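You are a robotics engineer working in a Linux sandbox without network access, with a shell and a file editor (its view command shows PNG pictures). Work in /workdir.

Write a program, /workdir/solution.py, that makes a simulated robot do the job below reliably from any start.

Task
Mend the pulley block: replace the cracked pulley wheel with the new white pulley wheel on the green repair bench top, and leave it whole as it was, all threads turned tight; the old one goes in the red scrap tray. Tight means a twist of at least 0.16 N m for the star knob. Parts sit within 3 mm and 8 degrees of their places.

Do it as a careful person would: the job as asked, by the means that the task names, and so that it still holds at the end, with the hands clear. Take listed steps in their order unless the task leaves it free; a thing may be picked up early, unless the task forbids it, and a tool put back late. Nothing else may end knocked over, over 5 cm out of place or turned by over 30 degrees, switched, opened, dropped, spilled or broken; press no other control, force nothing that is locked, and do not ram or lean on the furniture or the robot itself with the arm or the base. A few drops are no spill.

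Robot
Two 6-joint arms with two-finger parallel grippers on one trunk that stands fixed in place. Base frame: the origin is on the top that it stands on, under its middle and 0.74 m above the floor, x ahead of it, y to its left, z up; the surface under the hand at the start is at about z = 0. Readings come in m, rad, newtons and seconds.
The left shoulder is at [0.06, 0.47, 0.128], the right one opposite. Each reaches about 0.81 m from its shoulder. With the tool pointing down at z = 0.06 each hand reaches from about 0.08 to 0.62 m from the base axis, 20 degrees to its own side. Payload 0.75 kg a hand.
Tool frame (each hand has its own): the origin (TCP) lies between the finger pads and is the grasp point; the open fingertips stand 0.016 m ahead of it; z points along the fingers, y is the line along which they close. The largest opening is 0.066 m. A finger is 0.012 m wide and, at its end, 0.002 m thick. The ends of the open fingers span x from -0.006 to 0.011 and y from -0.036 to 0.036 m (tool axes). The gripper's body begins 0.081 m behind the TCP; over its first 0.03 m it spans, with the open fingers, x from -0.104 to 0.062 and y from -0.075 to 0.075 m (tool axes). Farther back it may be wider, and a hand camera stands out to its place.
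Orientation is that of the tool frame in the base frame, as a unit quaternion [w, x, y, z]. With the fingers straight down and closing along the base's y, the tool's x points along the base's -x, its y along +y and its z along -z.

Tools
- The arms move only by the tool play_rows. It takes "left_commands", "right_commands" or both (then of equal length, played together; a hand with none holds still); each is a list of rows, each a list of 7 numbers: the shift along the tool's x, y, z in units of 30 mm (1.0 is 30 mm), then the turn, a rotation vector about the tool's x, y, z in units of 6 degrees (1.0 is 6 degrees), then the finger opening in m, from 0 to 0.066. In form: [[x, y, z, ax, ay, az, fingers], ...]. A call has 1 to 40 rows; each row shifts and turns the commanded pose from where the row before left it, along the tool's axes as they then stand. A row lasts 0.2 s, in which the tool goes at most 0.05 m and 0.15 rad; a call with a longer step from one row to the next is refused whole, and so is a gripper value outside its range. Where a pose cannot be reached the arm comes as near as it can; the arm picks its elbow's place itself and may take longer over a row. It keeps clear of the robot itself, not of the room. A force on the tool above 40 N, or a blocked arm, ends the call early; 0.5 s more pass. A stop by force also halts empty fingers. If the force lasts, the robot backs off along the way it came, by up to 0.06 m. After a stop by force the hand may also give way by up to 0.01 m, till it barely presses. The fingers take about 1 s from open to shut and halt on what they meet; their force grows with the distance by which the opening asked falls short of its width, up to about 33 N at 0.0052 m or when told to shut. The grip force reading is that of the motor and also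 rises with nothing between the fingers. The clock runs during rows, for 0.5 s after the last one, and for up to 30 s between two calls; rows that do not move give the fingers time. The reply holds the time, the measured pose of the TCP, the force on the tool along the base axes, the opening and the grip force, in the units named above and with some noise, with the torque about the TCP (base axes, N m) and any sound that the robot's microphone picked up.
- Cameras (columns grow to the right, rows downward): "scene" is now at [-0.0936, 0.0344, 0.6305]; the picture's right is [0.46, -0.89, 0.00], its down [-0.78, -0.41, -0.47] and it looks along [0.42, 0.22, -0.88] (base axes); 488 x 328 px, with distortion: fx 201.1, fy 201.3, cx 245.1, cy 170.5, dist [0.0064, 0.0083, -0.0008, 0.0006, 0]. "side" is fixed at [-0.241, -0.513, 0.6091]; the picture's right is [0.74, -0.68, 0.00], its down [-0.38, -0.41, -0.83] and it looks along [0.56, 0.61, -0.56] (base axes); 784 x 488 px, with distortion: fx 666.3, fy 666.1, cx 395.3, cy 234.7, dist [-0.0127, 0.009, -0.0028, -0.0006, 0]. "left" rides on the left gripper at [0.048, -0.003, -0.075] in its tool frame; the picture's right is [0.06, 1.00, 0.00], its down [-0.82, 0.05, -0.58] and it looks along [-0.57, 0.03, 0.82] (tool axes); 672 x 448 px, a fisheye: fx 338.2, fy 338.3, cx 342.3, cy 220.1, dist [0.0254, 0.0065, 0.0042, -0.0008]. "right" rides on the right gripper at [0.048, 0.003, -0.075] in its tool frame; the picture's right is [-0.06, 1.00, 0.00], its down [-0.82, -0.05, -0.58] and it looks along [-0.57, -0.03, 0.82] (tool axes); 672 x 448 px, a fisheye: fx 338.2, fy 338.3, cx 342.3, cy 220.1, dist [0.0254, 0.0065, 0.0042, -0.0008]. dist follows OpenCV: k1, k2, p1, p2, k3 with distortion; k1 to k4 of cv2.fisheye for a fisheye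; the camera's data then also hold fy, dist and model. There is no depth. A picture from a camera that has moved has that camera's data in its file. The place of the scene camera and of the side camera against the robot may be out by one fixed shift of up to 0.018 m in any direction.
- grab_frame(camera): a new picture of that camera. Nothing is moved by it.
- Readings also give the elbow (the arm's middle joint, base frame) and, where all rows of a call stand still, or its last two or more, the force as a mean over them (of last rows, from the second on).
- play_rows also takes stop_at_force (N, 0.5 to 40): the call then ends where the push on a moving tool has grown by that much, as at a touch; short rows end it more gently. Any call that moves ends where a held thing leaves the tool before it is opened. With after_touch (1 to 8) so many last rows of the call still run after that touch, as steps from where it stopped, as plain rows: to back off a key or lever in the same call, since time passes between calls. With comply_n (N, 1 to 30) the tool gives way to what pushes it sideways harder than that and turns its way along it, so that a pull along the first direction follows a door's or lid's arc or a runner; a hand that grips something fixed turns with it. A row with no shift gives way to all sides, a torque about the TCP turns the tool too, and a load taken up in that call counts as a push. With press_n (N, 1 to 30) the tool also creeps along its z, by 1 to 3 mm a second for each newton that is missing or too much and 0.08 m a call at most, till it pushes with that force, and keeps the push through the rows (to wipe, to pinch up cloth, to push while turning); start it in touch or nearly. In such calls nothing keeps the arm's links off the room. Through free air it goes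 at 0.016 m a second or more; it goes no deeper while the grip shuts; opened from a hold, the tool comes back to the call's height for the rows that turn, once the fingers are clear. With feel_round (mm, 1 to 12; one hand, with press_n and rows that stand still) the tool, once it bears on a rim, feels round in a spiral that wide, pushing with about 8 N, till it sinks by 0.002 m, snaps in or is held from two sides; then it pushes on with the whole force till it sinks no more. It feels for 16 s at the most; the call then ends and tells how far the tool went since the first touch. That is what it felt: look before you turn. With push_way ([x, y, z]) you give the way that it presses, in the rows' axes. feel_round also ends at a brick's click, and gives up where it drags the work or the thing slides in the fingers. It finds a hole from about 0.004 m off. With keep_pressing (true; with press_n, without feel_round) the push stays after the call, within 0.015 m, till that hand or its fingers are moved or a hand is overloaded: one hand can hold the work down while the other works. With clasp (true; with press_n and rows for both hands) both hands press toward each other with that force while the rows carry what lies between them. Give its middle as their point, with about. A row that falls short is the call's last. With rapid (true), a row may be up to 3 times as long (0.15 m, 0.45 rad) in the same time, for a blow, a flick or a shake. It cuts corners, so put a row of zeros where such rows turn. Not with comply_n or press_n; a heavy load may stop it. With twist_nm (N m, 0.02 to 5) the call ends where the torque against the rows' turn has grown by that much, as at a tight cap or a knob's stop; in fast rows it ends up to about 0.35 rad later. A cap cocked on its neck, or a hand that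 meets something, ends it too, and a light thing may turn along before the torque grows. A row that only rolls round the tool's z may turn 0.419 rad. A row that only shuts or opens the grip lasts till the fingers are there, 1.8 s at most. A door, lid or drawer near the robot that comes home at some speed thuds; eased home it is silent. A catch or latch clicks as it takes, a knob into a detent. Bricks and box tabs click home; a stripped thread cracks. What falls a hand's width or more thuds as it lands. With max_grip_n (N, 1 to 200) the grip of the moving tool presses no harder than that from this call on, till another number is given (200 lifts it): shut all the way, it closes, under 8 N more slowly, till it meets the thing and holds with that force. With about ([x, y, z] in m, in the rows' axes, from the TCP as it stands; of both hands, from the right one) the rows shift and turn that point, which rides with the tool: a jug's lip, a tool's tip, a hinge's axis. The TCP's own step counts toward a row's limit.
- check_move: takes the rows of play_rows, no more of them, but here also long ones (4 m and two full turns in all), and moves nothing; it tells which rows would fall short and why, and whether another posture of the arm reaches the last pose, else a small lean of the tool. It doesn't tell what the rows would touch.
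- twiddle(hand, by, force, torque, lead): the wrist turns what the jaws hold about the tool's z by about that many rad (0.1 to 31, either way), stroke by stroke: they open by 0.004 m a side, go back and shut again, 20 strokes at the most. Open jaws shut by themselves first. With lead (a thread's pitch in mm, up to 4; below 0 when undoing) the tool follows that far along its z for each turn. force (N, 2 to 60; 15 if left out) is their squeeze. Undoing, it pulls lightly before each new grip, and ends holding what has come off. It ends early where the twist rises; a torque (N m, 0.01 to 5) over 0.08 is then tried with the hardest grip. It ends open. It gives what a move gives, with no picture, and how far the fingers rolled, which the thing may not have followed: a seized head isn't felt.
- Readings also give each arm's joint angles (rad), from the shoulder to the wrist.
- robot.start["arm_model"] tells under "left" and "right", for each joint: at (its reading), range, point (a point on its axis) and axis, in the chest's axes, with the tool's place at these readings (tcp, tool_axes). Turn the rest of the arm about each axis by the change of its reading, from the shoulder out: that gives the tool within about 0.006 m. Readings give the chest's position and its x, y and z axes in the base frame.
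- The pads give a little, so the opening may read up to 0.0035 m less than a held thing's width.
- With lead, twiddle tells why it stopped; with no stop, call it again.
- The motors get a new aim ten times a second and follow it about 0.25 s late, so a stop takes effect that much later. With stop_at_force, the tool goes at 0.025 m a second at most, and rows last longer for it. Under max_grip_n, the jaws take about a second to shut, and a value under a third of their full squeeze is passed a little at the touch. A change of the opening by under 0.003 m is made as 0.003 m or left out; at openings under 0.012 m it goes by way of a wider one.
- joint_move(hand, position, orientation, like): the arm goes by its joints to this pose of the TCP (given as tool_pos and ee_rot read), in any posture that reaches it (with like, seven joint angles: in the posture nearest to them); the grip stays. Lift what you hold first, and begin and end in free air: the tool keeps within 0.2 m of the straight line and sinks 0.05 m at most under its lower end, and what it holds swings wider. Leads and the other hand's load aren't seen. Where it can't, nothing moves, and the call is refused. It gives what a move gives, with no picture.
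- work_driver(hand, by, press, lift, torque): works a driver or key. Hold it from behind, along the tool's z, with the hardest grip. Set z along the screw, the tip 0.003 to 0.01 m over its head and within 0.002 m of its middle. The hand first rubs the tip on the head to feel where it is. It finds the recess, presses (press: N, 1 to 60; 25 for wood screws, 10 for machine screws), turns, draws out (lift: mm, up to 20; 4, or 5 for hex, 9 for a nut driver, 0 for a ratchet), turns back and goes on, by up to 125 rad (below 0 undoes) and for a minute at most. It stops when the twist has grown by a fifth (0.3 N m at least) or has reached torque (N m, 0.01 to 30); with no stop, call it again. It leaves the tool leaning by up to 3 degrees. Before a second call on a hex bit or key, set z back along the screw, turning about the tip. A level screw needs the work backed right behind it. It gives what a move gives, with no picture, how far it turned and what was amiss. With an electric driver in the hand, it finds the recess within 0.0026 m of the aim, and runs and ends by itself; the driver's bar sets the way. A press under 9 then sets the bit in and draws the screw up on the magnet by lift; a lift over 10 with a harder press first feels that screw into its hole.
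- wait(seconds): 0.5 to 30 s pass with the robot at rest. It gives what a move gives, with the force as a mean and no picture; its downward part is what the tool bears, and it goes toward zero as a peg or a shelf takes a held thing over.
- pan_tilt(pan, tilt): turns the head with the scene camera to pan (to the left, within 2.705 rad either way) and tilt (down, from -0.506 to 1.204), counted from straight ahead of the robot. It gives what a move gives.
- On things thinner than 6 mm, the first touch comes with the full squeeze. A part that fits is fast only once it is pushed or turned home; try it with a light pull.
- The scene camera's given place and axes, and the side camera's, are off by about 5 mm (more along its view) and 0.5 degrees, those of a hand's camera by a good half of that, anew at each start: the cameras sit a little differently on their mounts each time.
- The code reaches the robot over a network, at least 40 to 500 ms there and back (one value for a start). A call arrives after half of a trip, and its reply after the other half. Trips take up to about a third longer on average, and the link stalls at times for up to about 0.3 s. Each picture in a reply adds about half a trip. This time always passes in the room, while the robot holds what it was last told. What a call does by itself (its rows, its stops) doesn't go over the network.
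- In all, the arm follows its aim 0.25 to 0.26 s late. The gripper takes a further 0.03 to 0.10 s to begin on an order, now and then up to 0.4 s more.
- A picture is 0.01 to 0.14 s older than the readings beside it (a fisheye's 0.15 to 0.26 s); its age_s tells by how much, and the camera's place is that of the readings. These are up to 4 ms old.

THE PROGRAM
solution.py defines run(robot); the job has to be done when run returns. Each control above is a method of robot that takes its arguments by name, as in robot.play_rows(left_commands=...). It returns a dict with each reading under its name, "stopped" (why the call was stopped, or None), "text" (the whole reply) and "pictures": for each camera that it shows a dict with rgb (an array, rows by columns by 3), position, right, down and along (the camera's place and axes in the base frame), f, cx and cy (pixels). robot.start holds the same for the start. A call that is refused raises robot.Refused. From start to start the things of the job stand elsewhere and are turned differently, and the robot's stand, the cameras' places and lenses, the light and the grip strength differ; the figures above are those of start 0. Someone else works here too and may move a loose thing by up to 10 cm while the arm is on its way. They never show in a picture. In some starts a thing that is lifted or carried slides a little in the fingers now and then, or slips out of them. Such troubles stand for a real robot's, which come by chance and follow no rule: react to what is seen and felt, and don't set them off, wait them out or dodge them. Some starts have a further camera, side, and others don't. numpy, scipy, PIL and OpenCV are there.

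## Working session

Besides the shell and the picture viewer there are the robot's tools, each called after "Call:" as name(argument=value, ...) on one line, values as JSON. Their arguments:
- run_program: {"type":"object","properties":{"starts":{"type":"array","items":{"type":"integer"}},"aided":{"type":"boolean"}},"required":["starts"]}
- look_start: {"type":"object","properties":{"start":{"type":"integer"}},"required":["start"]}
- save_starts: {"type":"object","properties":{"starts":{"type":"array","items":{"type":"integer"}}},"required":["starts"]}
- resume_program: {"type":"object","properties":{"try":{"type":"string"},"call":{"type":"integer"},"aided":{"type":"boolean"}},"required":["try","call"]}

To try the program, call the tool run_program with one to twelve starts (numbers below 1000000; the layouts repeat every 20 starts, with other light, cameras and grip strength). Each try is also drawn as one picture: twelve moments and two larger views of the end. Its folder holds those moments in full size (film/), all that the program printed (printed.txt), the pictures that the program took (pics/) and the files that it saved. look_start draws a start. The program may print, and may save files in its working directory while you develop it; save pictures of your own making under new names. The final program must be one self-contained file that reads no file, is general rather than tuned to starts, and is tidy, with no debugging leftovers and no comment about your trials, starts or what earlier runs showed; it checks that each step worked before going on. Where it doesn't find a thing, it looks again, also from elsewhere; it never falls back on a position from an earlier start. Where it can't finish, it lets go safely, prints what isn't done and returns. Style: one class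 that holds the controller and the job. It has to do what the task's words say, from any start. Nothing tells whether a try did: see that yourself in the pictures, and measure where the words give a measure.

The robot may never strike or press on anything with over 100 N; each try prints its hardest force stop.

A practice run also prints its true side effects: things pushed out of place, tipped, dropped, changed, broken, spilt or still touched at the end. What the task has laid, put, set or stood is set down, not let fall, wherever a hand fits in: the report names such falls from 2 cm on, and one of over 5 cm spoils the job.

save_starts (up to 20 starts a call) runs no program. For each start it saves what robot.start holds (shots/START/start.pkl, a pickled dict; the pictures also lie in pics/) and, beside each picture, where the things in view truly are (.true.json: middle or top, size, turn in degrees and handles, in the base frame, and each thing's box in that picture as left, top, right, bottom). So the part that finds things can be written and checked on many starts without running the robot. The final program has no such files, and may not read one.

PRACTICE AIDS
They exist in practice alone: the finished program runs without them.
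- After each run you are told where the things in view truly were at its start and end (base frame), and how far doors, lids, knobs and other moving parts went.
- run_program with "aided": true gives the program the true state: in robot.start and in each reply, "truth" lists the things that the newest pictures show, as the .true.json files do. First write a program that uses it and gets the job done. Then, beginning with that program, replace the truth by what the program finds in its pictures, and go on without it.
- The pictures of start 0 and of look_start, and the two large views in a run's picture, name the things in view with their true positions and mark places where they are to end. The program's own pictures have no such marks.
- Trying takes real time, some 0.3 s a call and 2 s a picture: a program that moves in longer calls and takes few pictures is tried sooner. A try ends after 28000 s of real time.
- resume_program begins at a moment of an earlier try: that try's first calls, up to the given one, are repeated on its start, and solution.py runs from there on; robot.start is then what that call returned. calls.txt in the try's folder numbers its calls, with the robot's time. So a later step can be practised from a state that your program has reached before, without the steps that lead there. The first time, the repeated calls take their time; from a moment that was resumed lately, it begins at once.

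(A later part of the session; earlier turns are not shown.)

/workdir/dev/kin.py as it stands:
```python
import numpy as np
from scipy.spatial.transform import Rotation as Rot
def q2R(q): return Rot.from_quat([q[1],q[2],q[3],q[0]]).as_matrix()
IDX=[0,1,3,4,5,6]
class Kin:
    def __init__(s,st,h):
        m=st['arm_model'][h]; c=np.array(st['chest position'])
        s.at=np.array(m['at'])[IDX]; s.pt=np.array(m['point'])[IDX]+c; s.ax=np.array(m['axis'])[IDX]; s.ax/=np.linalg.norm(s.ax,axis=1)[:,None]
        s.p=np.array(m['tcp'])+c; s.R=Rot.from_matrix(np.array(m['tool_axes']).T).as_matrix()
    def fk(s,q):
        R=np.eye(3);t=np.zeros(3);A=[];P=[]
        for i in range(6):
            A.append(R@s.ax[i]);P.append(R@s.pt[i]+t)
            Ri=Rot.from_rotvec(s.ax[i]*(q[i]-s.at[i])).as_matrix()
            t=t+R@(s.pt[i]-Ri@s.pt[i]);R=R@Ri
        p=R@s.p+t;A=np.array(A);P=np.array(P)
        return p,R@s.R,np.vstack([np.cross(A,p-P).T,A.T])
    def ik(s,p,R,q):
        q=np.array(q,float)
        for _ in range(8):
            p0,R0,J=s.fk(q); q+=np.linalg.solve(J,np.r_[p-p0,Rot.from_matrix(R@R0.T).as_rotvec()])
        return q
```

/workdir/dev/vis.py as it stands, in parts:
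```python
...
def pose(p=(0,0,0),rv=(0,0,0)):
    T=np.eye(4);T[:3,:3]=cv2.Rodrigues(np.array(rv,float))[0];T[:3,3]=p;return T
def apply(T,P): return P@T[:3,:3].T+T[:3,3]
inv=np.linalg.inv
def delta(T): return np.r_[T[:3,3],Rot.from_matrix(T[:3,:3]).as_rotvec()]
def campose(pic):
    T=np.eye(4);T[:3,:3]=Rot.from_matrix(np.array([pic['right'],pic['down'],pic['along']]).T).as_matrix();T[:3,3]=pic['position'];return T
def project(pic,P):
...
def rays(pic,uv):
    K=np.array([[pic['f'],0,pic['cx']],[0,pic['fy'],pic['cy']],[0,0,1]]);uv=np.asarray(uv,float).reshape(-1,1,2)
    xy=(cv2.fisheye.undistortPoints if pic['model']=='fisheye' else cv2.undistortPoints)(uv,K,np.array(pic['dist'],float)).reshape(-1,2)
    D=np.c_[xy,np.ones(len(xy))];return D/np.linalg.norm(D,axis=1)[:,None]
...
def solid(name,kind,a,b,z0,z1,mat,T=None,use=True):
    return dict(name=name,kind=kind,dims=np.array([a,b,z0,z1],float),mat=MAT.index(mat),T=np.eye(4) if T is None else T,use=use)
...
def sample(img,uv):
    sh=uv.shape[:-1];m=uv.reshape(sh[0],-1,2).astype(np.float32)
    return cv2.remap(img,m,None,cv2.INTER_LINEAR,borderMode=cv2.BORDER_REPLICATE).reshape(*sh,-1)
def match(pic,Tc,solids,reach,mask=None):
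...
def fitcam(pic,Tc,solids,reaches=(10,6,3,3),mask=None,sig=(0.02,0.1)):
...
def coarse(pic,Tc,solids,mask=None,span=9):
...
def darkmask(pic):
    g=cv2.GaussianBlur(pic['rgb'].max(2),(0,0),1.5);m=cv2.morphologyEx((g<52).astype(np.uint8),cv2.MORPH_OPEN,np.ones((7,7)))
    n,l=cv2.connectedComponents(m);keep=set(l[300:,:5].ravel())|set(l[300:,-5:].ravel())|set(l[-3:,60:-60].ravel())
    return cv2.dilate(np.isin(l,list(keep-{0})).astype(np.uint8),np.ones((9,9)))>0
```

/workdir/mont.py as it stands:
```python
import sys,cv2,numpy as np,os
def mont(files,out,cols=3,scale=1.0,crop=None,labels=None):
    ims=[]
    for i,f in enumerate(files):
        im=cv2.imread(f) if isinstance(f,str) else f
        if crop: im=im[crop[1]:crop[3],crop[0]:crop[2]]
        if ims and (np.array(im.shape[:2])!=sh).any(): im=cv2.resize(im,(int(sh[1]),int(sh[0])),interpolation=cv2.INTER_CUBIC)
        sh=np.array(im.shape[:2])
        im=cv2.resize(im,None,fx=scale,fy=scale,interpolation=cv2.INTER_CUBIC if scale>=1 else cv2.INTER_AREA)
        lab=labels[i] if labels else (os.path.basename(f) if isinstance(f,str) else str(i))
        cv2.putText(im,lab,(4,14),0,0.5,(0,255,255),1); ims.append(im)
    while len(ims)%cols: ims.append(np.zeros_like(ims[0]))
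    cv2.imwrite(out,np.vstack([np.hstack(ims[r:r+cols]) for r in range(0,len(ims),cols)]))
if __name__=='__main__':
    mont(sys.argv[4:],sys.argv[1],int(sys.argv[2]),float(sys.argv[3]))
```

View /workdir/view/a.png

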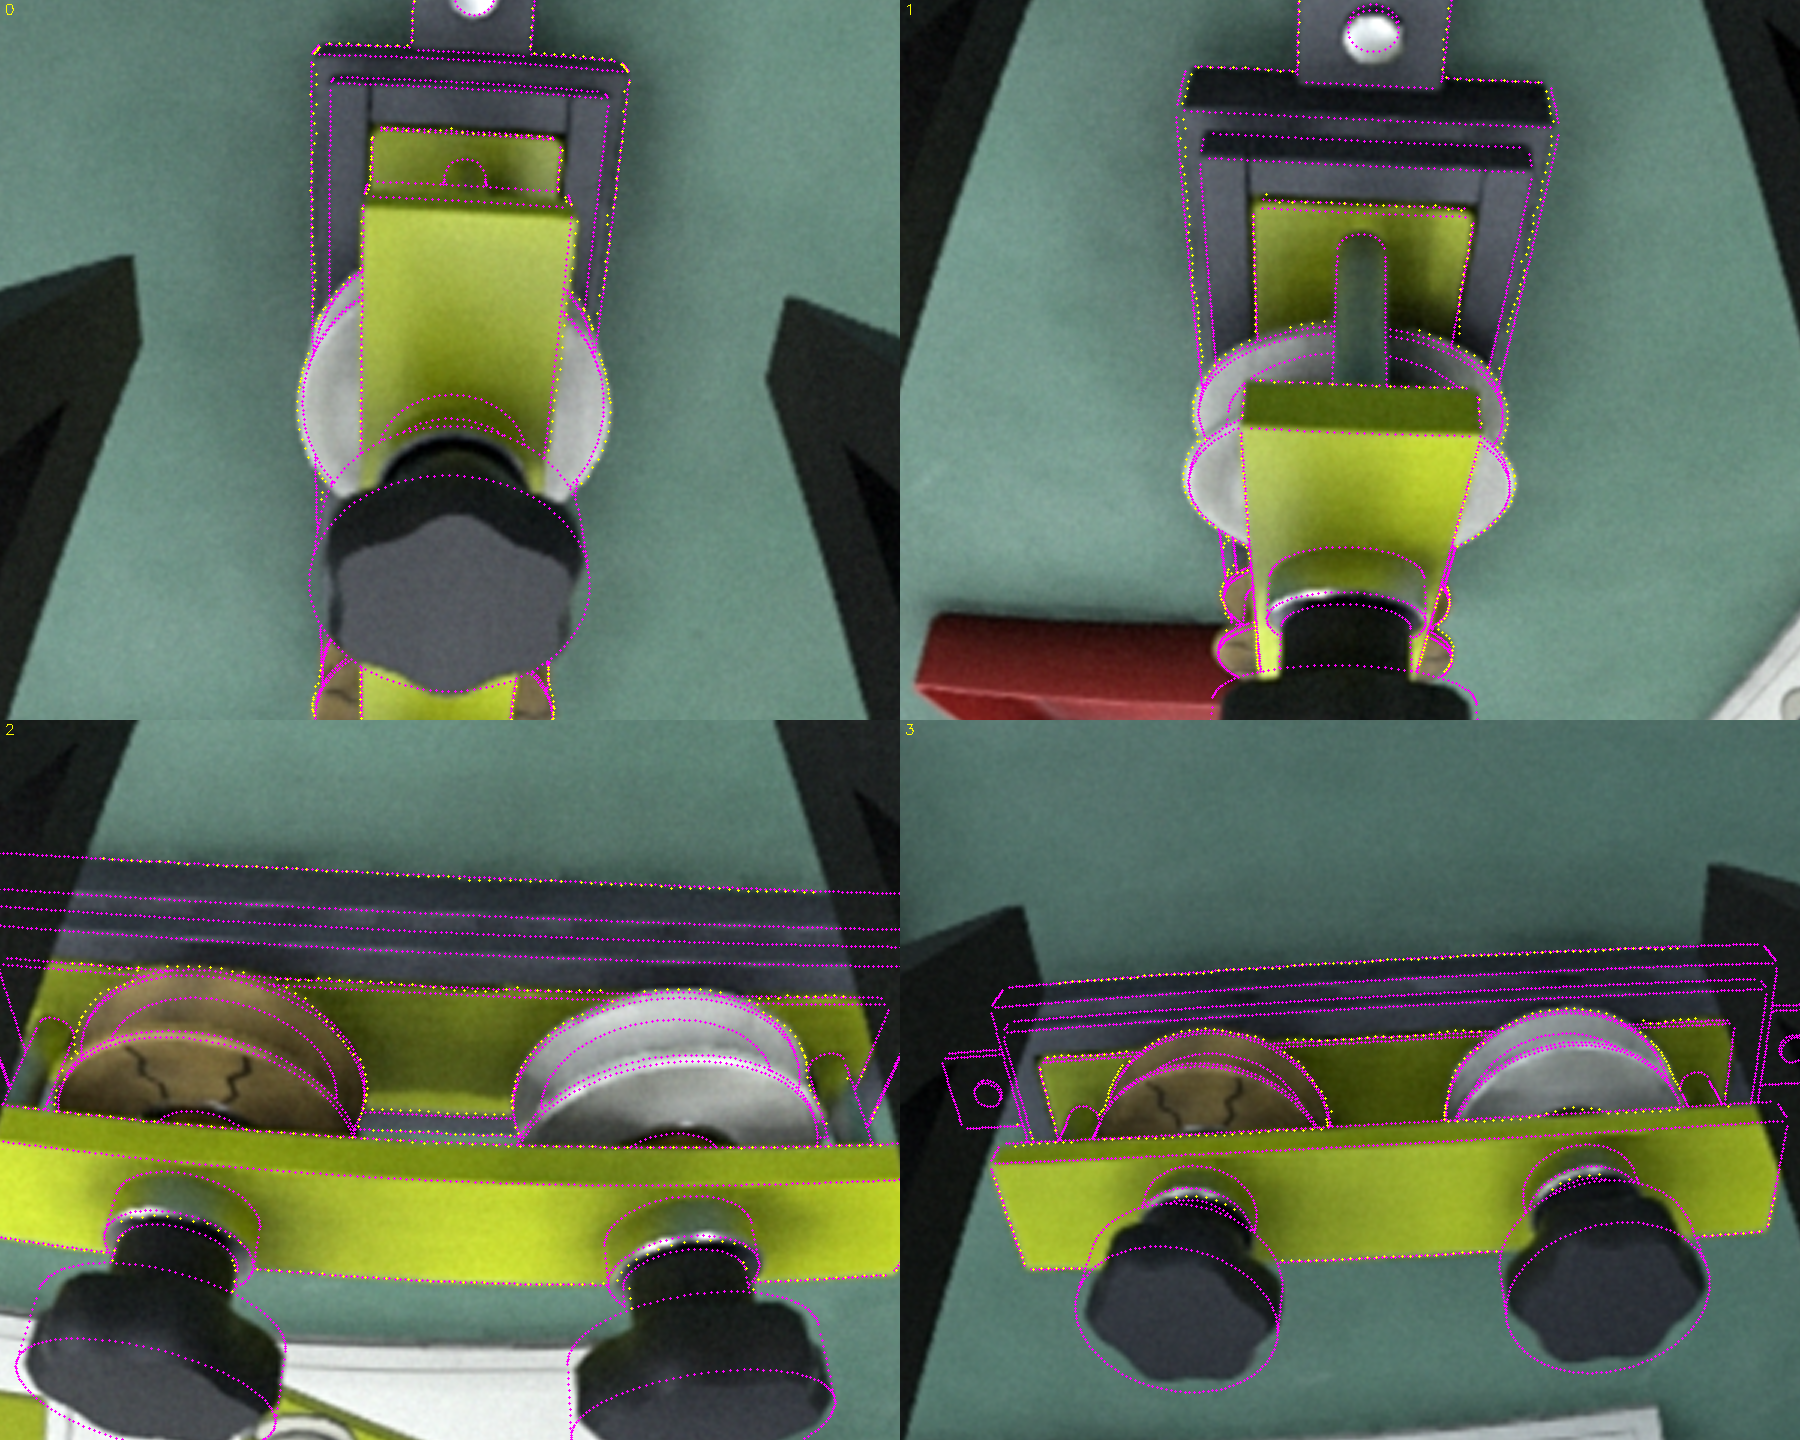

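```bash
cd /workdir; cat > dev/ba.py <<'E'
import sys,pickle,time; sys.path[:0]=['/workdir/dev','/workdir']
from vis import *
np.set_printoptions(precision=2,suppress=True,linewidth=200)
def ba(views,build,par,prior,iters=4,verbose=True):
    """views: dict(pic,T,mask,arg); build(par,arg)->solids"""
    names=list(prior);x0=np.array([par[k] for k in names]);sg=np.array([prior[k] for k in names])
    for it in range(iters):
        A=np.diag(1/sg**2);b=(np.array([par[k] for k in names])-x0)/sg**2;allr=[]
        for v in views:
            S=build(par,v['arg']);pic=v['pic'];M=match(pic,v['T'],S,3,v['mask'])
            def res(T,S,bias):
                D=np.array([s['dims'] for s in S])[M['I']];TT=np.array([s['T'] for s in S])[M['I']]
                X=np.einsum('nij,nj->ni',TT[:,:3,:3],np.einsum('nij,nj->ni',M['C'],D))+TT[:,:3,3]
                return ((project(pic,apply(inv(T),X))-M['uv'])*M['n']).sum(1)-bias*M['sign']*1e3
            for k in range(3):
                r=res(v['T'],S,par['bias']);J=np.array([(res(v['T']@pose(e[:3],e[3:]),S,par['bias'])-r)/1e-6 for e in np.eye(6)*1e-6]).T
                w=1/(1+(r/0.5)**2)/0.3**2/3;H=J.T@(J*w[:,None])+np.eye(6);x=-np.linalg.solve(H,J.T@(w*r));v['T']=v['T']@pose(x[:3],x[3:])
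            r=res(v['T'],S,par['bias']);G=[]
            for k in names:
                p=dict(par);p[k]+=1e-6;G.append((res(v['T'],build(p,v['arg']),p['bias'])-r)/1e-6)
            G=np.array(G).T;Gp=G-J@np.linalg.solve(H,J.T@(G*w[:,None]));A+=Gp.T@(Gp*w[:,None]);b+=Gp.T@(w*r);allr.append(r);v['H']=H;v['M']=M;v['r']=r
        dx=-np.linalg.solve(A,b)
        for k,d in zip(names,dx): par[k]+=d
        if verbose: print('med',np.median(abs(np.concatenate(allr))))
    print({k:(round(float(par[k]*1e3),2),round(float(s*1e3),2)) for k,s in zip(names,np.sqrt(np.diag(inv(A))))})
    return par
E
cat > /tmp/a.py <<'E'
import sys; sys.path[:0]=['/workdir/dev','/workdir']
from ba import *
par=dict(bias=0,bx=.031,by=.103,bz=.012,b0=0,ax=.018,ay=.09,az=.02,cx=.016,cy=.09,c0=.054,c1=.062,tx=.012,ty=.012,tz=.003,wr=.0285,w0=.0285,w1=.030,w2=.044,w3=.0455,hub=.0105,ax_y=.043)
prior={k:.001 for k in par};prior.update(b0=1e-6,cy=1e-6,c1=1e-6,az=1e-4)
def build(p,y):
    T=pose((0.25,y,0));S=[solid('base','box',p['bx'],p['by'],p['b0'],p['bz'],'cradle',T),solid('walls','box',.0265,.0985,.012,.018,'cradle',T),solid('axleplate','box',p['ax'],p['ay'],.018,p['az'],'lime',T),solid('cover','box',p['cx'],p['cy'],p['c0'],p['c1'],'lime',T)]
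    for sg,m in((-1,'brown'),(1,'white')):
        A=T@pose((0,p['ax_y']*sg,0))
        S+=[solid('tab','box',p['tx'],p['ty'],0,p['tz'],'cradle',T@pose((0,.115*sg,0))),solid('rivet','cyl',.0045,0,.003,.0045,'white',T@pose((0,.115*sg,0)),False),solid('post','cyl',.004,0,.02,.054,'steel',T@pose((0,.081*sg,0)),False),
            solid('flangelo','cyl',p['wr'],0,p['w0'],p['w1'],m,A),solid('core','cyl',.023,0,.03,.044,m,A,False),solid('flangehi','cyl',p['wr'],0,p['w2'],p['w3'],m,A),solid('spacer','cyl',.01,0,.046,.054,'brass',A,False),
            solid('washer','cyl',.013,0,.062,.07,'steel',A,False),solid('hub','cyl',p['hub'],0,.071,.085,'black',A,False),solid('head','cyl',.0205,0,.085,.098,'black',A,False)]
    return S
views=[]
for s,y in((0,.0575),(4,.0075),(8,.1075)):
    d=pickle.load(open(f'runs/003_start{s}/log.pkl','rb'));last={}
    for e in d['log']:
        if e['kind']=='move': last=e;continue
        if last['p'][2]==0.2 and last['p'][0]==0.2: continue
        pic=e['pic'];mask=darkmask(pic);S=build(par,y);T=coarse(pic,campose(pic),S,mask);T,M=fitcam(pic,T,S,mask=mask)
        if len(M['r'])<0.75*M['tried'] or np.median(abs(M['r']))>0.9: print('bad',s,e['h'],last['p'],len(M['r']),M['tried'],np.median(abs(M['r'])));continue
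        views.append(dict(pic=pic,T=T,mask=mask,arg=y,s=s,h=e['h'],r0=last['r'],tag=last['tag'],start={k:v for k,v in d['start'].items() if k!='pictures'}))
ba(views,build,par,prior,5)
for v in views: v['pic']={k:x for k,x in v['pic'].items() if k!='rgb'};v.pop('mask')
pickle.dump(views,open('/tmp/views.pkl','wb'))
E
time python3 /tmp/a.py
```

```text
med 0.4107842795667118
med 0.24445589149116453
med 0.19367615343659167
med 0.18445893661031898
med 0.1814074432751919
{'bias': (0.03, 0.01), 'bx': (30.18, 0.01), 'by': (102.18, 0.03), 'bz': (11.54, 0.07), 'b0': (0.0, 0.0), 'ax': (17.91, 0.01), 'ay': (89.88, 0.03), 'az': (19.57, 0.05), 'cx': (15.99, 0.01), 'cy': (90.0, 0.0), 'c0': (54.28, 0.03), 'c1': (62.0, 0.0), 'tx': (11.23, 0.02), 'ty': (9.27, 0.04), 'tz': (4.73, 0.08), 'wr': (29.21, 0.01), 'w0': (29.16, 0.03), 'w1': (30.33, 0.07), 'w2': (44.67, 0.04), 'w3': (44.74, 0.04), 'hub': (10.5, 1.0), 'ax_y': (43.2, 0.01)}
real	0m34.219s
user	0m32.237s
sys	0m2.114s
```

```bash
cd /workdir; cat > /tmp/b.py <<'E'
import sys,pickle; sys.path[:0]=['/workdir/dev','/workdir']
from vis import *
from kin import *
from scipy.optimize import least_squares
np.set_printoptions(precision=1,suppress=True,linewidth=200)
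views=pickle.load(open('/tmp/views.pkl','rb'))
for s in(0,4,8):
  for h in('left','right'):
    V=[v for v in views if v['s']==s and v['h']==h];K=Kin(V[0]['start'],h)
    for v in V:
        r=v['r0'];Tt=np.eye(4);Tt[:3,:3]=q2R(r[h+'_ee_rot']);Tt[:3,3]=r[h+'_tool_pos'];v['mount']=inv(Tt)@campose(v['pic'])
    Mn=pose(np.mean([delta(v['mount']) for v in V],0)[:3],np.mean([delta(v['mount']) for v in V],0)[3:])
    print(s,h,'mount',delta(Mn)*1e3)
    for v in V:
        Tt=campose(v['pic'])@inv(Mn);v['Tt']=Tt;v['q']=K.ik(Tt[:3,3],Tt[:3,:3],np.array(v['r0'][h+'_joint angles'])[IDX])
    def pred(x,v):
        p,R,J=K.fk(v['q']+x[:6]);T=np.eye(4);T[:3,:3]=R;T[:3,3]=p+np.r_[x[12:14],0];return T@Mn@pose(x[6:9],x[9:12])
    def res(x):
        o=[]
        for v in V:
            C=inv(v['H'])+np.diag([.0005**2]*3+[.003**2]*3);o.append(np.linalg.cholesky(inv(C)).T@delta(inv(v['T'])@pred(x,v)))
        return np.r_[np.concatenate(o),x/np.array([.05]*6+[.003]*3+[.006]*3+[.001]*2)]
    x=least_squares(res,np.zeros(14),x_scale=.01).x;print('  x',x*1e3)
    if s==0 or h=='left' and s==4:
      for v in V:
        A=pred(x,v)@inv(Mn);B=v['T']@inv(Mn);Tm=inv(Mn);C=inv(v['H'])
        print('   ',v['tag'],v['Tt'][:3,3]*1e3,'raw',(B-v['Tt'])[:3,3]*1e3,np.degrees(delta(B@inv(v['Tt']))[3:]),'res',(B-A)[:3,3]*1e3,np.degrees(delta(B@inv(A))[3:]),'sd',np.sqrt(np.diag(C))[:3]*1e3)
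E
python3 /tmp/b.py
```

```text
0 left mount [  47.5   -2.5  -75.1 -489.6 -461.8 1460.2]
  x [ -5.   -5.5   2.1  30.6 -20.6 -23.1  -1.9   0.8  -1.   -3.3   0.5   1.2  -1.6   2.2]
     [250.5  13.2 149.9] raw [-5.2 -2.9  3.5] [-2.1  1.  -0.9] res [ 0.2 -0.1 -0.2] [ 0.1 -0.   0.1] sd [0.3 0.6 0.3]
    sweep0 [261.1  15.6 151.4] raw [-5.2 -3.5  3.4] [-1.9  0.8 -0.9] res [ 0.  -0.7 -0.3] [ 0.2 -0.1  0.1] sd [0.3 0.8 0.3]
    sweep0 [252.8  13.9 146.2] raw [-5.  -2.2  3.3] [-2.6  1.1 -0.9] res [ 0.3  0.7 -0.4] [-0.5  0.2  0. ] sd [0.3 0.7 0.3]
    sweep0 [239.5  13.9 141.8] raw [-5.3 -2.7  3.3] [-2.4  0.9 -0.9] res [ 0.1  0.2 -0.3] [-0.3 -0.1  0. ] sd [0.2 0.6 0.3]
    sweep0 [249.3  15.3 146.1] raw [-5.4 -2.   3.5] [-2.5  1.  -0.9] res [-0.   0.9 -0.1] [-0.4  0.   0. ] sd [0.3 0.7 0.3]
    sweep1 [249.1  24.9 141.3] raw [-5.4 -3.   3.4] [-2.3  0.9 -0.9] res [-0.1 -0.1 -0.2] [-0.1 -0.1  0. ] sd [0.2 1.  0.4]
    sweep1 [250.8  17.  150. ] raw [-5.2 -2.3  3.4] [-2.5  1.  -0.9] res [ 0.1  0.6 -0.3] [-0.3 -0.   0. ] sd [0.3 0.8 0.4]
    sweep1 [251.7   4.6 150.4] raw [-5.3 -2.7  3.5] [-2.3  0.9 -1. ] res [ 0.   0.1 -0.2] [-0.1 -0.1  0. ] sd [0.3 0.4 0.2]
    sweep1 [249.5  13.1 140.3] raw [-5.5 -2.9  3.8] [-2.4  1.  -0.9] res [-0.2 -0.   0.2] [-0.2 -0.   0. ] sd [0.3 0.6 0.3]
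    sweep2 [249.8  14.8 149.9] raw [-5.3 -1.7  3.4] [-2.8  1.  -0.9] res [ 0.   1.1 -0.2] [-0.6 -0.   0.1] sd [0.3 0.7 0.3]
    sweep2 [250.8  13.1 145.7] raw [-5.  -2.1  3.5] [-2.5  1.2 -0.9] res [ 0.3  0.7 -0.1] [-0.4  0.2  0.1] sd [0.3 0.7 0.3]
    sweep2 [250.6  13.3 136.2] raw [-5.2 -2.1  3.6] [-2.7  1.  -0.9] res [ 0.1  0.7 -0. ] [-0.5 -0.  -0. ] sd [0.2 0.8 0.3]
    sweep2 [249.8  16.  140.9] raw [-5.3 -2.8  3.4] [-2.3  1.1 -0.9] res [ 0.1  0.1 -0.2] [-0.2  0.1  0. ] sd [0.2 0.7 0.3]
     [250.9  98.2 194.6] raw [-4.8 -2.5  3. ] [-2.1  0.9 -0.9] res [ 0.6  0.4 -0.2] [0.1 0.1 0.1] sd [0.3 0.9 0.3]
     [251.5 155.9 127.7] raw [-5.  -3.2  2.8] [-2.2  0.7 -0.6] res [-0.1  0.  -0.2] [ 0.1  0.  -0.1] sd [0.2 0.3 0.1]
     [251.1 216.1  59.2] raw [-4.5 -3.4  2.6] [-1.7  0.3 -0.3] res [-0.7 -0.1 -0.2] [ 0.4  0.  -0.2] sd [0.1 0.2 0.1]
     [249.4 219.4 133.3] raw [-5.  -3.8  2.4] [-1.9  0.4 -0.6] res [-0.4 -0.4 -0.2] [ 0.4  0.  -0.1] sd [0.2 0.4 0.2]
     [179.3 160.2 139.8] raw [-5.2 -3.7  3.6] [-1.9  1.1 -0.6] res [0.3 0.  0.8] [ 0.1  0.2 -0.1] sd [0.3 0.3 0.2]
     [151.7  60.7  79.6] raw [-4.6 -4.1  4.2] [-1.7  1.2 -0.7] res [-0.9 -0.1  1. ] [-0.1  0.1 -0.3] sd [0.4 0.2 0.1]
     [151.8  58.5 149.2] raw [-3.6 -4.1  4.6] [-1.5  1.4 -0.8] res [ 0.6 -0.2  1.4] [ 0.1  0.2 -0.1] sd [0.7 0.4 0.2]
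     [220.3  59.  158.9] raw [-3.  -3.8  3.6] [-1.8  0.9 -0.9] res [0.5 0.4 0.3] [ 0.   0.  -0.1] sd [0.3 0.2 0.1]
     [220.3  58.8 159.6] raw [-2.7 -3.5  3.5] [-1.7  0.8 -0.9] res [-0.   0.3  0.2] [ 0.1 -0.1 -0.1] sd [0.4 0.3 0.1]
     [290.  156.1 155.5] raw [-4.8 -1.9  2.8] [-2.2  0.6 -0.7] res [-0.2  0.4 -0.2] [ 0.2 -0.  -0. ] sd [0.3 0.3 0.1]
     [248.6  60.4 158.7] raw [-6.3 -1.8  1.1] [-2.2  1.1 -1. ] res [-0.3  0.7 -0.2] [-0.4 -0.3  0.1] sd [0.3 0.7 0.2]
0 right mount [  47.5    3.4  -74.9 -469.  -498.3 1575.3]
  x [ -9.4  -9.3  13.   35.5 -25.1 -15.9   3.4   1.7   2.9   7.4  -1.4  -2.   -0.6  -1.4]
     [250.8  15.5 139.9] raw [-5.3  3.7 -1.3] [1.7 1.3 0.5] res [-0.3 -0.6 -0.6] [ 0.2 -0.   0. ] sd [0.2 0.4 0.1]
     [250.2  14.  201.5] raw [-4.4  3.9 -1.3] [1.6 1.4 0.8] res [ 0.3 -0.5 -0.9] [ 0.2  0.1 -0.1] sd [0.3 1.  0.3]
     [249.9 -40.9 121.5] raw [-5.4  3.9 -1.3] [1.5 1.2 0.1] res [-0.1 -0.  -0.3] [-0.  -0.1  0. ] sd [0.2 0.3 0.1]
     [ 249.6 -100.7   55.8] raw [-5.5  3.5 -1.3] [ 1.4  1.  -0.4] res [-0.2 -0.1 -0.1] [-0.1  0.   0.1] sd [0.1 0.1 0.1]
     [ 248.2 -104.5  131.4] raw [-5.7  3.8 -1.4] [ 1.5  1.1 -0. ] res [ 0.1 -0.1  0.2] [-0.  -0.   0.1] sd [0.2 0.4 0.2]
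     [180.4 -44.8 140.3] raw [-4.7  5.3 -0.5] [ 1.3  1.8 -0.1] res [-0.4  0.5  0.8] [ 0.   0.1 -0.1] sd [0.3 0.3 0.2]
     [150.5  56.3  81.5] raw [ 0.   4.2 -0.3] [1.6 2.2 0.3] res [-0.5 -0.1  0.2] [0.2 0.1 0.1] sd [0.5 0.2 0.1]
     [150.5  56.8 161.8] raw [ 1.   4.8 -0.5] [1.4 2.4 0.5] res [0.5 0.1 0.1] [-0.   0.2 -0.1] sd [0.8 0.4 0.2]
     [219.8  56.6 161. ] raw [ 1.3  4.8 -0.5] [1.6 2.  0.8] res [ 0.1 -0.4 -0.2] [-0.   0.  -0.1] sd [0.3 0.2 0.1]
     [219.   58.1 159.4] raw [ 2.6  3.2 -0.8] [1.7 1.9 0.8] res [ 0.1 -0.3 -0.4] [-0.1 -0.  -0.1] sd [0.3 0.2 0.1]
     [289.5 -41.  152.5] raw [-5.8  2.6 -0.6] [1.7 0.8 0.3] res [0.2 0.3 0.3] [-0.  -0.1  0.1] sd [0.3 0.3 0.1]
     [266.5  21.2 164.9] raw [-4.5  4.4  0.5] [1.7 1.1 1.2] res [-0.2  0.2  0.7] [ 0.1 -0.1  0.1] sd [0.3 0.5 0.1]
4 left mount [  47.4   -2.5  -75.2 -488.8 -461.8 1460.3]
  x [  2.9   1.9   0.3   5.3 -22.9  19.4  -0.2  -0.5  -2.4  -1.7  -0.9  -0.9  -2.1   1.3]
     [250.5 -36.  138. ] raw [-3.1 -2.6  0.5] [-1.2  0.   0.9] res [ 0.4 -0.3 -0.1] [0.1 0.1 0. ] sd [0.3 0.7 0.3]
    sweep0 [261.  -35.1 151.8] raw [-3.3 -2.9  0.4] [-1.1 -0.2  0.9] res [ 0.1 -0.6 -0.2] [ 0.2 -0.1  0. ] sd [0.3 0.7 0.3]
    sweep0 [252.2 -36.3 143.8] raw [-3.3 -1.9  0.4] [-1.5 -0.2  0.9] res [ 0.1  0.5 -0.2] [-0.2 -0.1  0. ] sd [0.2 0.8 0.4]
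    sweep0 [239.6 -36.  139. ] raw [-3.3 -1.8  0.3] [-1.7 -0.1  0.9] res [ 0.3  0.5 -0.3] [-0.3 -0.  -0. ] sd [0.2 0.6 0.3]
    sweep0 [249.4 -35.2 149.8] raw [-3.2 -2.2  0.5] [-1.4 -0.1  0.9] res [ 0.2  0.1 -0.1] [-0.1 -0.1 -0. ] sd [0.3 0.7 0.3]
    sweep1 [249.6 -25.2 139.1] raw [-3.1 -3.6  0.6] [-0.8  0.   1.1] res [ 0.3 -1.3  0. ] [0.6 0.1 0.1] sd [0.2 1.  0.4]
    sweep1 [251.8 -34.9 151.3] raw [-3.2 -2.3  0.5] [-1.2 -0.1  1. ] res [ 0.3 -0.  -0.1] [ 0.1 -0.   0.1] sd [0.3 0.7 0.3]
    sweep1 [251.9 -46.4 151.5] raw [-3.6 -2.1  0.5] [-1.3 -0.2  1. ] res [-0.1  0.2 -0.1] [-0.  -0.1  0.1] sd [0.3 0.4 0.2]
    sweep1 [249.4 -38.1 138.7] raw [-3.4 -1.5  0.5] [-1.7 -0.1  0.9] res [ 0.   0.8 -0. ] [-0.4 -0.  -0.1] sd [0.2 0.6 0.3]
    sweep2 [249.2 -36.2 154.1] raw [-3.5 -2.   0.1] [-1.5 -0.2  0.9] res [-0.1  0.3 -0.5] [-0.2 -0.1 -0. ] sd [0.2 0.4 0.2]
    sweep2 [249.5 -36.5 139.5] raw [-2.9 -2.8  0.5] [-1.2  0.1  1. ] res [ 0.5 -0.5 -0.1] [0.2 0.2 0. ] sd [0.2 0.6 0.3]
    sweep2 [250.  -36.9 129.1] raw [-3.3 -2.5  0.5] [-1.2 -0.1  1. ] res [ 0.1 -0.2 -0.1] [ 0.1 -0.1  0.1] sd [0.2 0.7 0.3]
    sweep2 [249.9 -35.5 142.3] raw [-3.1 -2.8  0.5] [-1.   0.1  1. ] res [ 0.3 -0.5 -0.1] [0.3 0.2 0. ] sd [0.3 0.8 0.3]
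     [249.5  49.5 192.2] raw [-3.  -2.3  0.8] [-1.3 -0.1  1. ] res [-0.1  0.1  0. ] [0.1 0.1 0. ] sd [0.3 0.7 0.2]
     [250.4 105.8 125.9] raw [-3.  -2.1  0.6] [-1.4 -0.3  1. ] res [-0.5  0.1 -0.3] [-0.1 -0.1 -0. ] sd [0.2 0.3 0.1]
     [250.1 164.7  57.3] raw [-2.2 -2.   1.2] [-1.1 -0.3  1.1] res [-0.2 -0.2  0.2] [ 0.1 -0.  -0. ] sd [0.1 0.1 0.1]
     [248.2 168.8 132.9] raw [-2.3 -1.9  0.9] [-1.3 -0.3  1. ] res [-0.4  0.1 -0.1] [-0.1  0.  -0. ] sd [0.2 0.4 0.2]
     [179.2 110.4 140.2] raw [-3.8 -2.9  1.6] [-1.4  0.2  1. ] res [ 0.1 -0.4  0.6] [-0.1  0.3 -0. ] sd [0.3 0.3 0.1]
     [151.1   8.3  80.6] raw [-5.7 -4.3  1.2] [-1.4  0.1  0.9] res [-0.4 -0.4  0.4] [-0.1  0.1 -0.2] sd [0.5 0.2 0.1]
     [150.8   8.3 147.2] raw [-5.1 -3.4  1.5] [-1.5  0.1  0.8] res [0.2 0.7 0.8] [-0.2  0.1 -0.2] sd [0.7 0.4 0.2]
     [220.9   8.6 161.5] raw [-4.5 -4.4  0.7] [-1.2 -0.2  0.9] res [ 0.1 -0.1 -0.1] [ 0.1 -0.  -0.1] sd [0.3 0.2 0.1]
     [220.2   6.7 160.6] raw [-4.3 -4.6  0.9] [-1.2 -0.4  0.9] res [-0.1  0.4  0.1] [ 0.  -0.2 -0.1] sd [0.4 0.3 0.1]
     [290.9 106.  155.1] raw [-1.7 -2.1  1.2] [-1.2 -0.2  1. ] res [-0.4  0.1  0.3] [ 0.  0. -0.] sd [0.3 0.3 0.1]
     [248.8   6.7 161.4] raw [-4.3 -1.9  0.3] [-1.6 -0.4  0.7] res [-0.6  0.7  0.2] [-0.1 -0.2  0.1] sd [0.3 0.7 0.2]
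4 right mount [  47.3    3.2  -74.9 -470.4 -496.6 1575. ]
  x [  0.3   3.4   3.  -21.5  19.7   7.1   2.    1.8  -7.5  -0.3   3.6   2.2   2.1   0.2]
8 left mount [  47.9   -2.7  -75.1 -490.6 -461.4 1459.8]
  x [  7.3  -4.4  10.5   0.1 -42.1  10.2  -0.3   2.1  -7.4   1.7   4.3   2.9  -3.    0.3]
8 right mount [  48.1    3.2  -74.7 -468.7 -498.5 1574.5]
  x [-18.2  -1.5   9.1  39.2   0.1 -20.7  -0.5   5.1   2.8   3.2   1.2   0.6   0.5  -1. ]
```

```bash
cd /workdir
python3 -c "
import cv2,numpy as np,pickle
from mont import mont
d=pickle.load(open(f'runs/003_start8/log.pkl','rb'))
P=[e['pic']['rgb'][:,:,::-1].copy() for e in d['log'] if e['kind']=='pic']
g=lambda i:(255*(i/255.)**0.55).astype(np.uint8)[120:330,200:500]
mont([g(P[k]) for k in (15,24,25,27)],'view/a.png',2,2.5)
"
```

```text
(no output)
```

View /workdir/view/a.png

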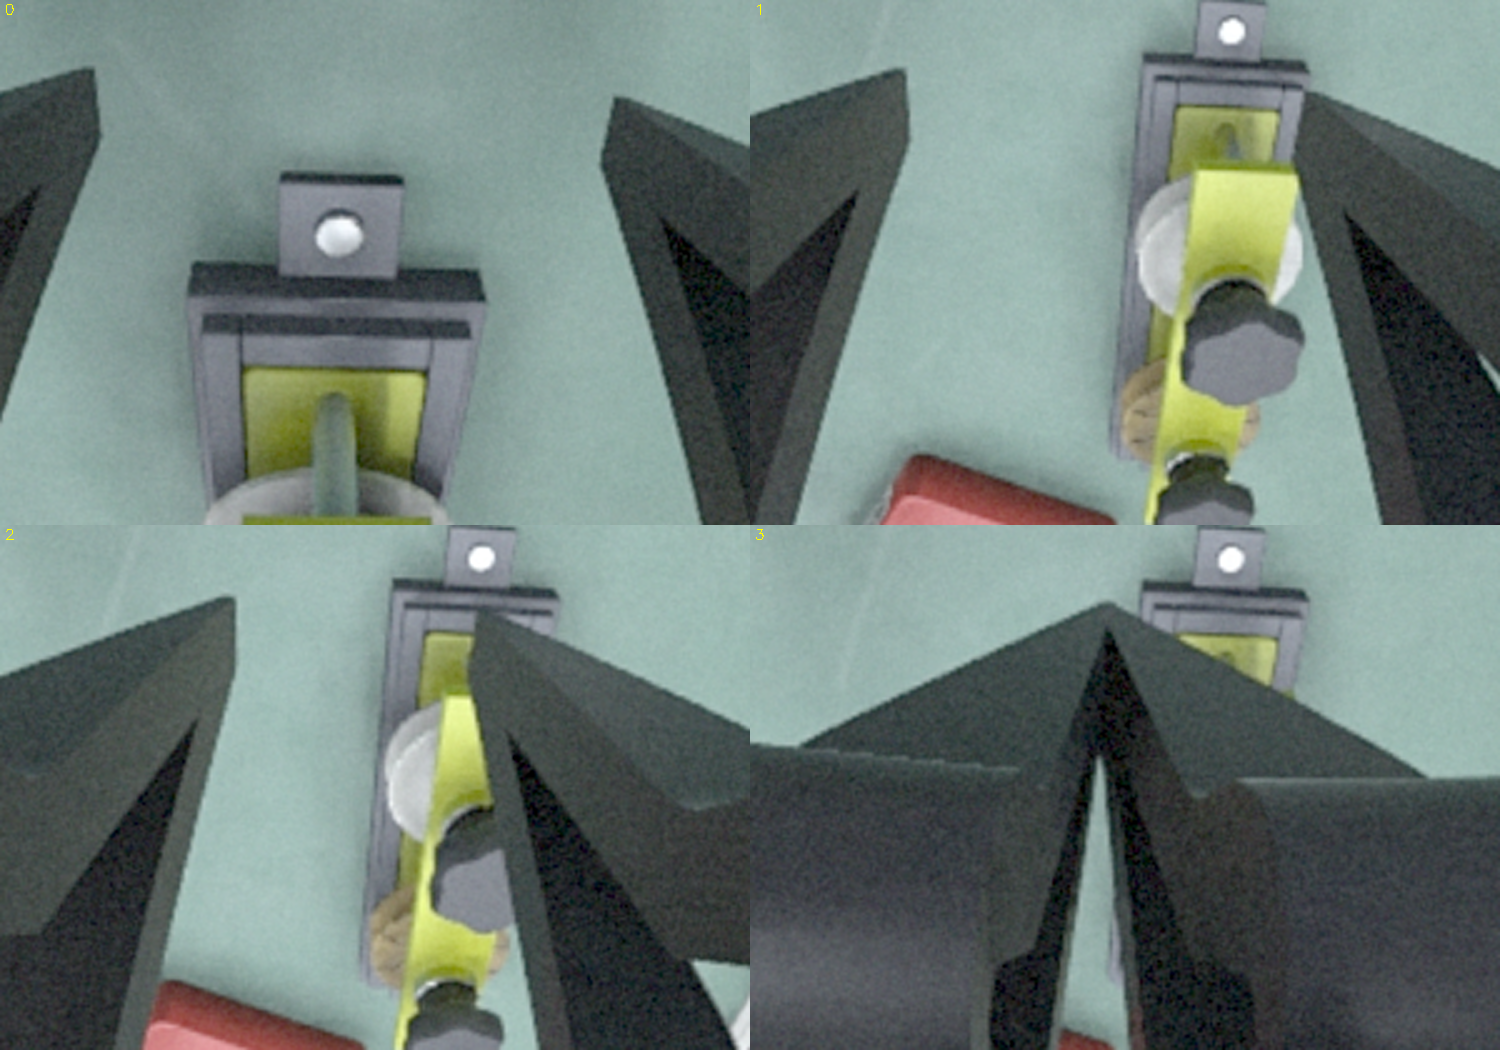

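```bash
cd /workdir; cat > /tmp/f.py <<'E'
import sys,pickle; sys.path[:0]=['/workdir/dev','/workdir']
from vis import *
from kin import *
from scipy.optimize import least_squares
np.set_printoptions(precision=2,suppress=True,linewidth=200)
def tool(r,h):
    T=np.eye(4);T[:3,:3]=q2R(r[h+'_ee_rot']);T[:3,3]=r[h+'_tool_pos'];return T
G={}
for s in range(20):
    st=pickle.load(open(f'shots/{s}/start.pkl','rb'))
    for h in('left','right'): G[s,h]=[(st['pictures'][h],st[h+'_width'],inv(tool(st,h))@campose(st['pictures'][h]))]
Mn={h:pose(*np.mean([delta(G[s,h][0][2]) for s in range(20)],0).reshape(2,3)) for h in('left','right')}
for h in Mn: print(h,delta(Mn[h])*1e3,np.std([delta(G[s,h][0][2]) for s in range(20)],0)*1e3)
for s in(0,4,8):
    d=pickle.load(open(f'runs/003_start{s}/log.pkl','rb'))
    for e in d['log']:
        if e['kind']=='move': last=e;continue
        if last['p'][2]==0.2 and last['p'][0]==0.2 and last['r'][e['h']+'_width']>0.01: G[s,e['h']].append((e['pic'],last['r'][e['h']+'_width'],None))
def pts(g,w):
    xa,ya,xb,yb,dx1,dy1,dx2,dy2=g;P=[];N=[]
    for s in(-1,1):
        A=np.array([xa,s*(w/2+ya),.016]);B=np.array([xb,s*(w/2+yb),.016]);d1=np.array([dx1,s*dy1,-1]);d2=np.array([dx2,s*dy2,-1])
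        for p,d,ts in((A,d1,np.linspace(.003,.025,12)),(A,B-A,np.linspace(.2,.8,8)),(B,d2,np.linspace(.003,.03,12))):
            P.append(p+ts[:,None]*d);N.append(np.tile(d/np.linalg.norm(d)*(s if d is d1 else -s),(len(ts),1)))
    return np.vstack(P),np.vstack(N)
def meas(pic,M,g,w,reach):
    P,N=pts(g,w);uv=project(pic,apply(inv(M),P));t=project(pic,apply(inv(M),P+1e-4*N))-uv;t/=np.linalg.norm(t,axis=1)[:,None];n=t[:,::-1]*[1,-1]
    s=np.arange(-reach,reach+.1,.5);prof=sample(pic['rgb'].astype(np.float32),uv[:,None]+s[None,:,None]*n[:,None]).mean(2)
    g0=gaussian_filter1d(np.log(prof+10),2,axis=1,order=1);gr=gaussian_filter1d(prof,1.5,axis=1,order=1);r=np.arange(len(uv))
    j=(g0*np.exp(-(s/reach)**2)).argmax(1);j=np.where(abs(np.arange(len(s))-j[:,None])<=4,gr,-1e9).argmax(1).clip(1,len(s)-2);a,b,c=gr[r,j-1],gr[r,j],gr[r,j+1]
    return uv+(s[j]+(0.25*(a-c)/np.minimum(a-2*b+c,-1e-6)).clip(-.5,.5))[:,None]*n,n,(b>2)
# first guess from a hand-read picture
pic=G[0,'left'][0][0];M=Mn['left']@pose((-.0019,.0008,-.001))
def back(uv,z):
    D=rays(pic,uv)@M[:3,:3].T;return M[:3,3]+D*((z-M[2,3])/D[:,2])[:,None]
print(back([(240,143),(241,171),(457,156),(451,183)],.016)*1e3);print(back([(140,195),(200,285),(560,215),(483,300)],-.014)*1e3)
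g=np.array([.0045,0.0,-.0045,0.0,.3,.2,-.3,0]);X={k:np.zeros(6) for k in G}
P=back([(140,195),(200,285),(560,215),(483,300)],-.014);g[4]=((P[0,0]+P[2,0])/2-g[0])/.03;g[5]=((P[2,1]-P[0,1])/2-.033)/.03;g[6]=((P[1,0]+P[3,0])/2-g[2])/.03;g[7]=((P[3,1]-P[1,1])/2-.033)/.03
for it,reach in enumerate((25,15,10,6,4,4,4,4)):
    A=np.eye(8)*1e-2;b=np.zeros(8);rr=[]
    for k,V in G.items():
        Ms=[meas(p,Mn[k[1]]@pose(*X[k].reshape(2,3)),g,w,reach) for p,w,_ in V]
        def res(x,g): 
            return np.concatenate([((project(p,apply(inv(Mn[k[1]]@pose(x[:3],x[3:])),pts(g,w)[0]))-uv)*n).sum(1)*ok for (p,w,_),(uv,n,ok) in zip(V,Ms)])
        sg=np.array([.003]*3+[.005]*3)
        for _ in range(4):
            r=res(X[k],g);w=1/(1+(r/(reach/6))**2)/1.0**2;J=np.array([(res(X[k]+e,g)-r)/1e-6 for e in np.eye(6)*1e-6]).T;H=J.T@(J*w[:,None])+np.diag(sg**-2.)
            X[k]=X[k]-np.linalg.solve(H,J.T@(w*r)+X[k]/sg**2)
        r=res(X[k],g);Gm=np.array([(res(X[k],g+e)-r)/1e-6 for e in np.eye(8)*1e-6]).T;C=J.T@(Gm*w[:,None])
        A+=Gm.T@(Gm*w[:,None])-C.T@np.linalg.solve(H,C);b+=Gm.T@(w*r);rr.append(np.median(abs(r)))
    g=g-np.linalg.solve(A,b);print(g*1e3,np.median(rr),np.max(rr))
print(np.sqrt(np.diag(inv(A)))*1e3)
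XX=np.array([X[k] for k in G]);print(XX.mean(0)*1e3,XX.std(0)*1e3)
for s in(0,4,8):
    for h in Mn: print(s,h,X[s,h]*1e3)
E
python3 /tmp/f.py
```

```text
left [  47.63   -2.99  -75.09 -490.06 -461.48 1459.47] [0.51 0.34 0.2  1.22 0.93 0.88]
right [  47.42    3.01  -74.9  -468.45 -498.1  1575.  ] [0.59 0.51 0.12 1.07 1.21 0.79]
[[  8.94 -33.22  16.  ]
 [ -0.53 -33.72  16.  ]
 [  8.78  32.75  16.  ]
 [ -0.76  32.92  16.  ]]
[[  8.13 -51.14 -14.  ]
 [-21.04 -40.98 -14.  ]
 [  8.61  53.2  -14.  ]
 [-22.6   40.95 -14.  ]]
[  10.64   -0.65   -1.51    0.63  119.18  615.18 -519.76  190.54] 2.146954481106489 3.787195432778645
[  10.62   -0.1    -1.24    0.35  141.75  622.81 -574.7   211.62] 0.43810405336029257 2.0849302239308134
[   9.77    0.1    -0.76   -0.    170.49  532.47 -512.76  179.13] 0.5227648636513764 1.2773654270469335
[   9.57    0.04   -0.82   -0.06  169.52  537.1  -438.32  140.44] 0.1960536891650169 0.8278405434193001
[   9.51    0.04   -0.84   -0.04  172.79  524.78 -358.38   98.54] 0.14421560656136972 0.24989392615131303
[   9.49    0.05   -0.85   -0.04  172.75  524.66 -360.73   99.72] 0.11750563009071202 0.39291845261475566
[   9.48    0.05   -0.86   -0.04  172.76  524.55 -361.05   99.87] 0.11249850401445216 0.16635735831256054
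[   9.48    0.05   -0.86   -0.04  172.78  524.47 -360.95   99.84] 0.10801978921580788 0.16632517517998646
[ 0.48  0.04  0.49  0.04  4.57 14.87  6.15  2.69]
[ 0.09  0.24 -0.35 -0.05  0.39  0.62] [1.46 1.65 3.1  1.38 1.61 2.35]
0 left [-1.63  0.71 -1.25 -2.89  2.67 -3.16]
0 right [ 3.22 -0.1   3.79  2.1  -1.59 -1.1 ]
4 left [ 0.23 -1.5  -1.68 -3.62 -1.07 -0.11]
4 right [ 2.18 -0.23 -6.38 -3.58  3.89 -0.96]
8 left [ 0.32  0.71 -6.08 -1.43  2.86  2.52]
8 right [-0.56  2.12  5.59  0.74 -1.89  5.65]
```

```bash
cd /workdir
cat > /tmp/a.py <<'E'
import sys,pickle; sys.path.insert(0,'/workdir/dev')
from kin import *
import cv2
np.set_printoptions(precision=2,suppress=True,linewidth=200)
for s in(0,4,8):
  d=pickle.load(open(f'runs/003_start{s}/log.pkl','rb')); st=d['start']
  for h in('left','right'):
    K=Kin(st,h);D=[];T=[];Q=[];TT=[]
    for e in d['log']:
        if e['kind']!='move' or e['h']!=h: continue
        r=e['r'];q=np.array(r[h+'_joint angles'])[IDX];pm=np.array(r[h+'_tool_pos']);Rm=q2R(r[h+'_ee_rot'])
        p,R,J=K.fk(q); qc=K.ik(e['p'],e['R'],q);qm=K.ik(pm,Rm,q)
        F=np.array(r[h+'_mean force']);w=p-0.2*R[:,2]
        T.append(J.T@np.r_[F,np.cross(w-p,F)]);D.append(qc-q);Q.append(q);TT.append(J[3:].T@np.array(r[h+'_ft_torque']))
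    D,T,Q,TT=map(np.array,(D,T,Q,TT));dq=np.diff(Q,axis=0)
    o=[]
    for j in range(6):
        y=T if j<3 else TT
        a=np.polyfit(D[1:72,j],y[1:72,j],1);o.append((a[0],-a[1]/a[0]*1e3,np.std(np.polyval(a,D[1:72,j])-y[1:72,j])))
    print(s,h,'kp',np.array(o)[:,0],'zero',np.array(o)[:,1],'sd',np.array(o)[:,2])
    for nm,sg in(('hi',1),('lo',-1)):
        print('     ',nm,np.array([np.median(D[1:72,j][dq[:71,j]*sg>.0025]) if (dq[:71,j]*sg>.0025).any() else 0 for j in range(6)])*1e3,np.array([np.std(D[1:72,j][dq[:71,j]*sg>.0025]) if (dq[:71,j]*sg>.0025).any() else 0 for j in range(6)])*1e3,'big',np.array([np.median(D[1:,j][dq[:,j]*sg>.02]) if (dq[:,j]*sg>.02).any() else 0 for j in range(6)])*1e3)
E
python3 /tmp/a.py
```

```text
0 left kp [-32.26 -85.53 -88.59  -5.62 -34.47  -1.66] zero [-0.72 -5.6   4.86  5.29 -2.38  0.13] sd [0.1  0.22 0.25 0.02 0.08 0.02]
      hi [ 1.8   2.04 10.78  0.    0.77 -0.49] [1.21 1.69 2.49 0.   1.9  0.87] big [-2.24  8.24  6.71  2.43  9.96  0.32]
      lo [ -3.55 -22.95  -3.91   0.    -4.48  -5.43] [0.9  5.99 3.05 0.   1.76 1.16] big [ -2.53 -12.47 -11.94   4.57  -2.07  -4.36]Traceback (most recent call last):
  File "/tmp/a.py", line 13, in <module>
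    F=np.array(r[h+'_mean force']);w=p-0.2*R[:,2]
               ~^^^^^^^^^^^^^^^^^
KeyError: 'right_mean force'
```

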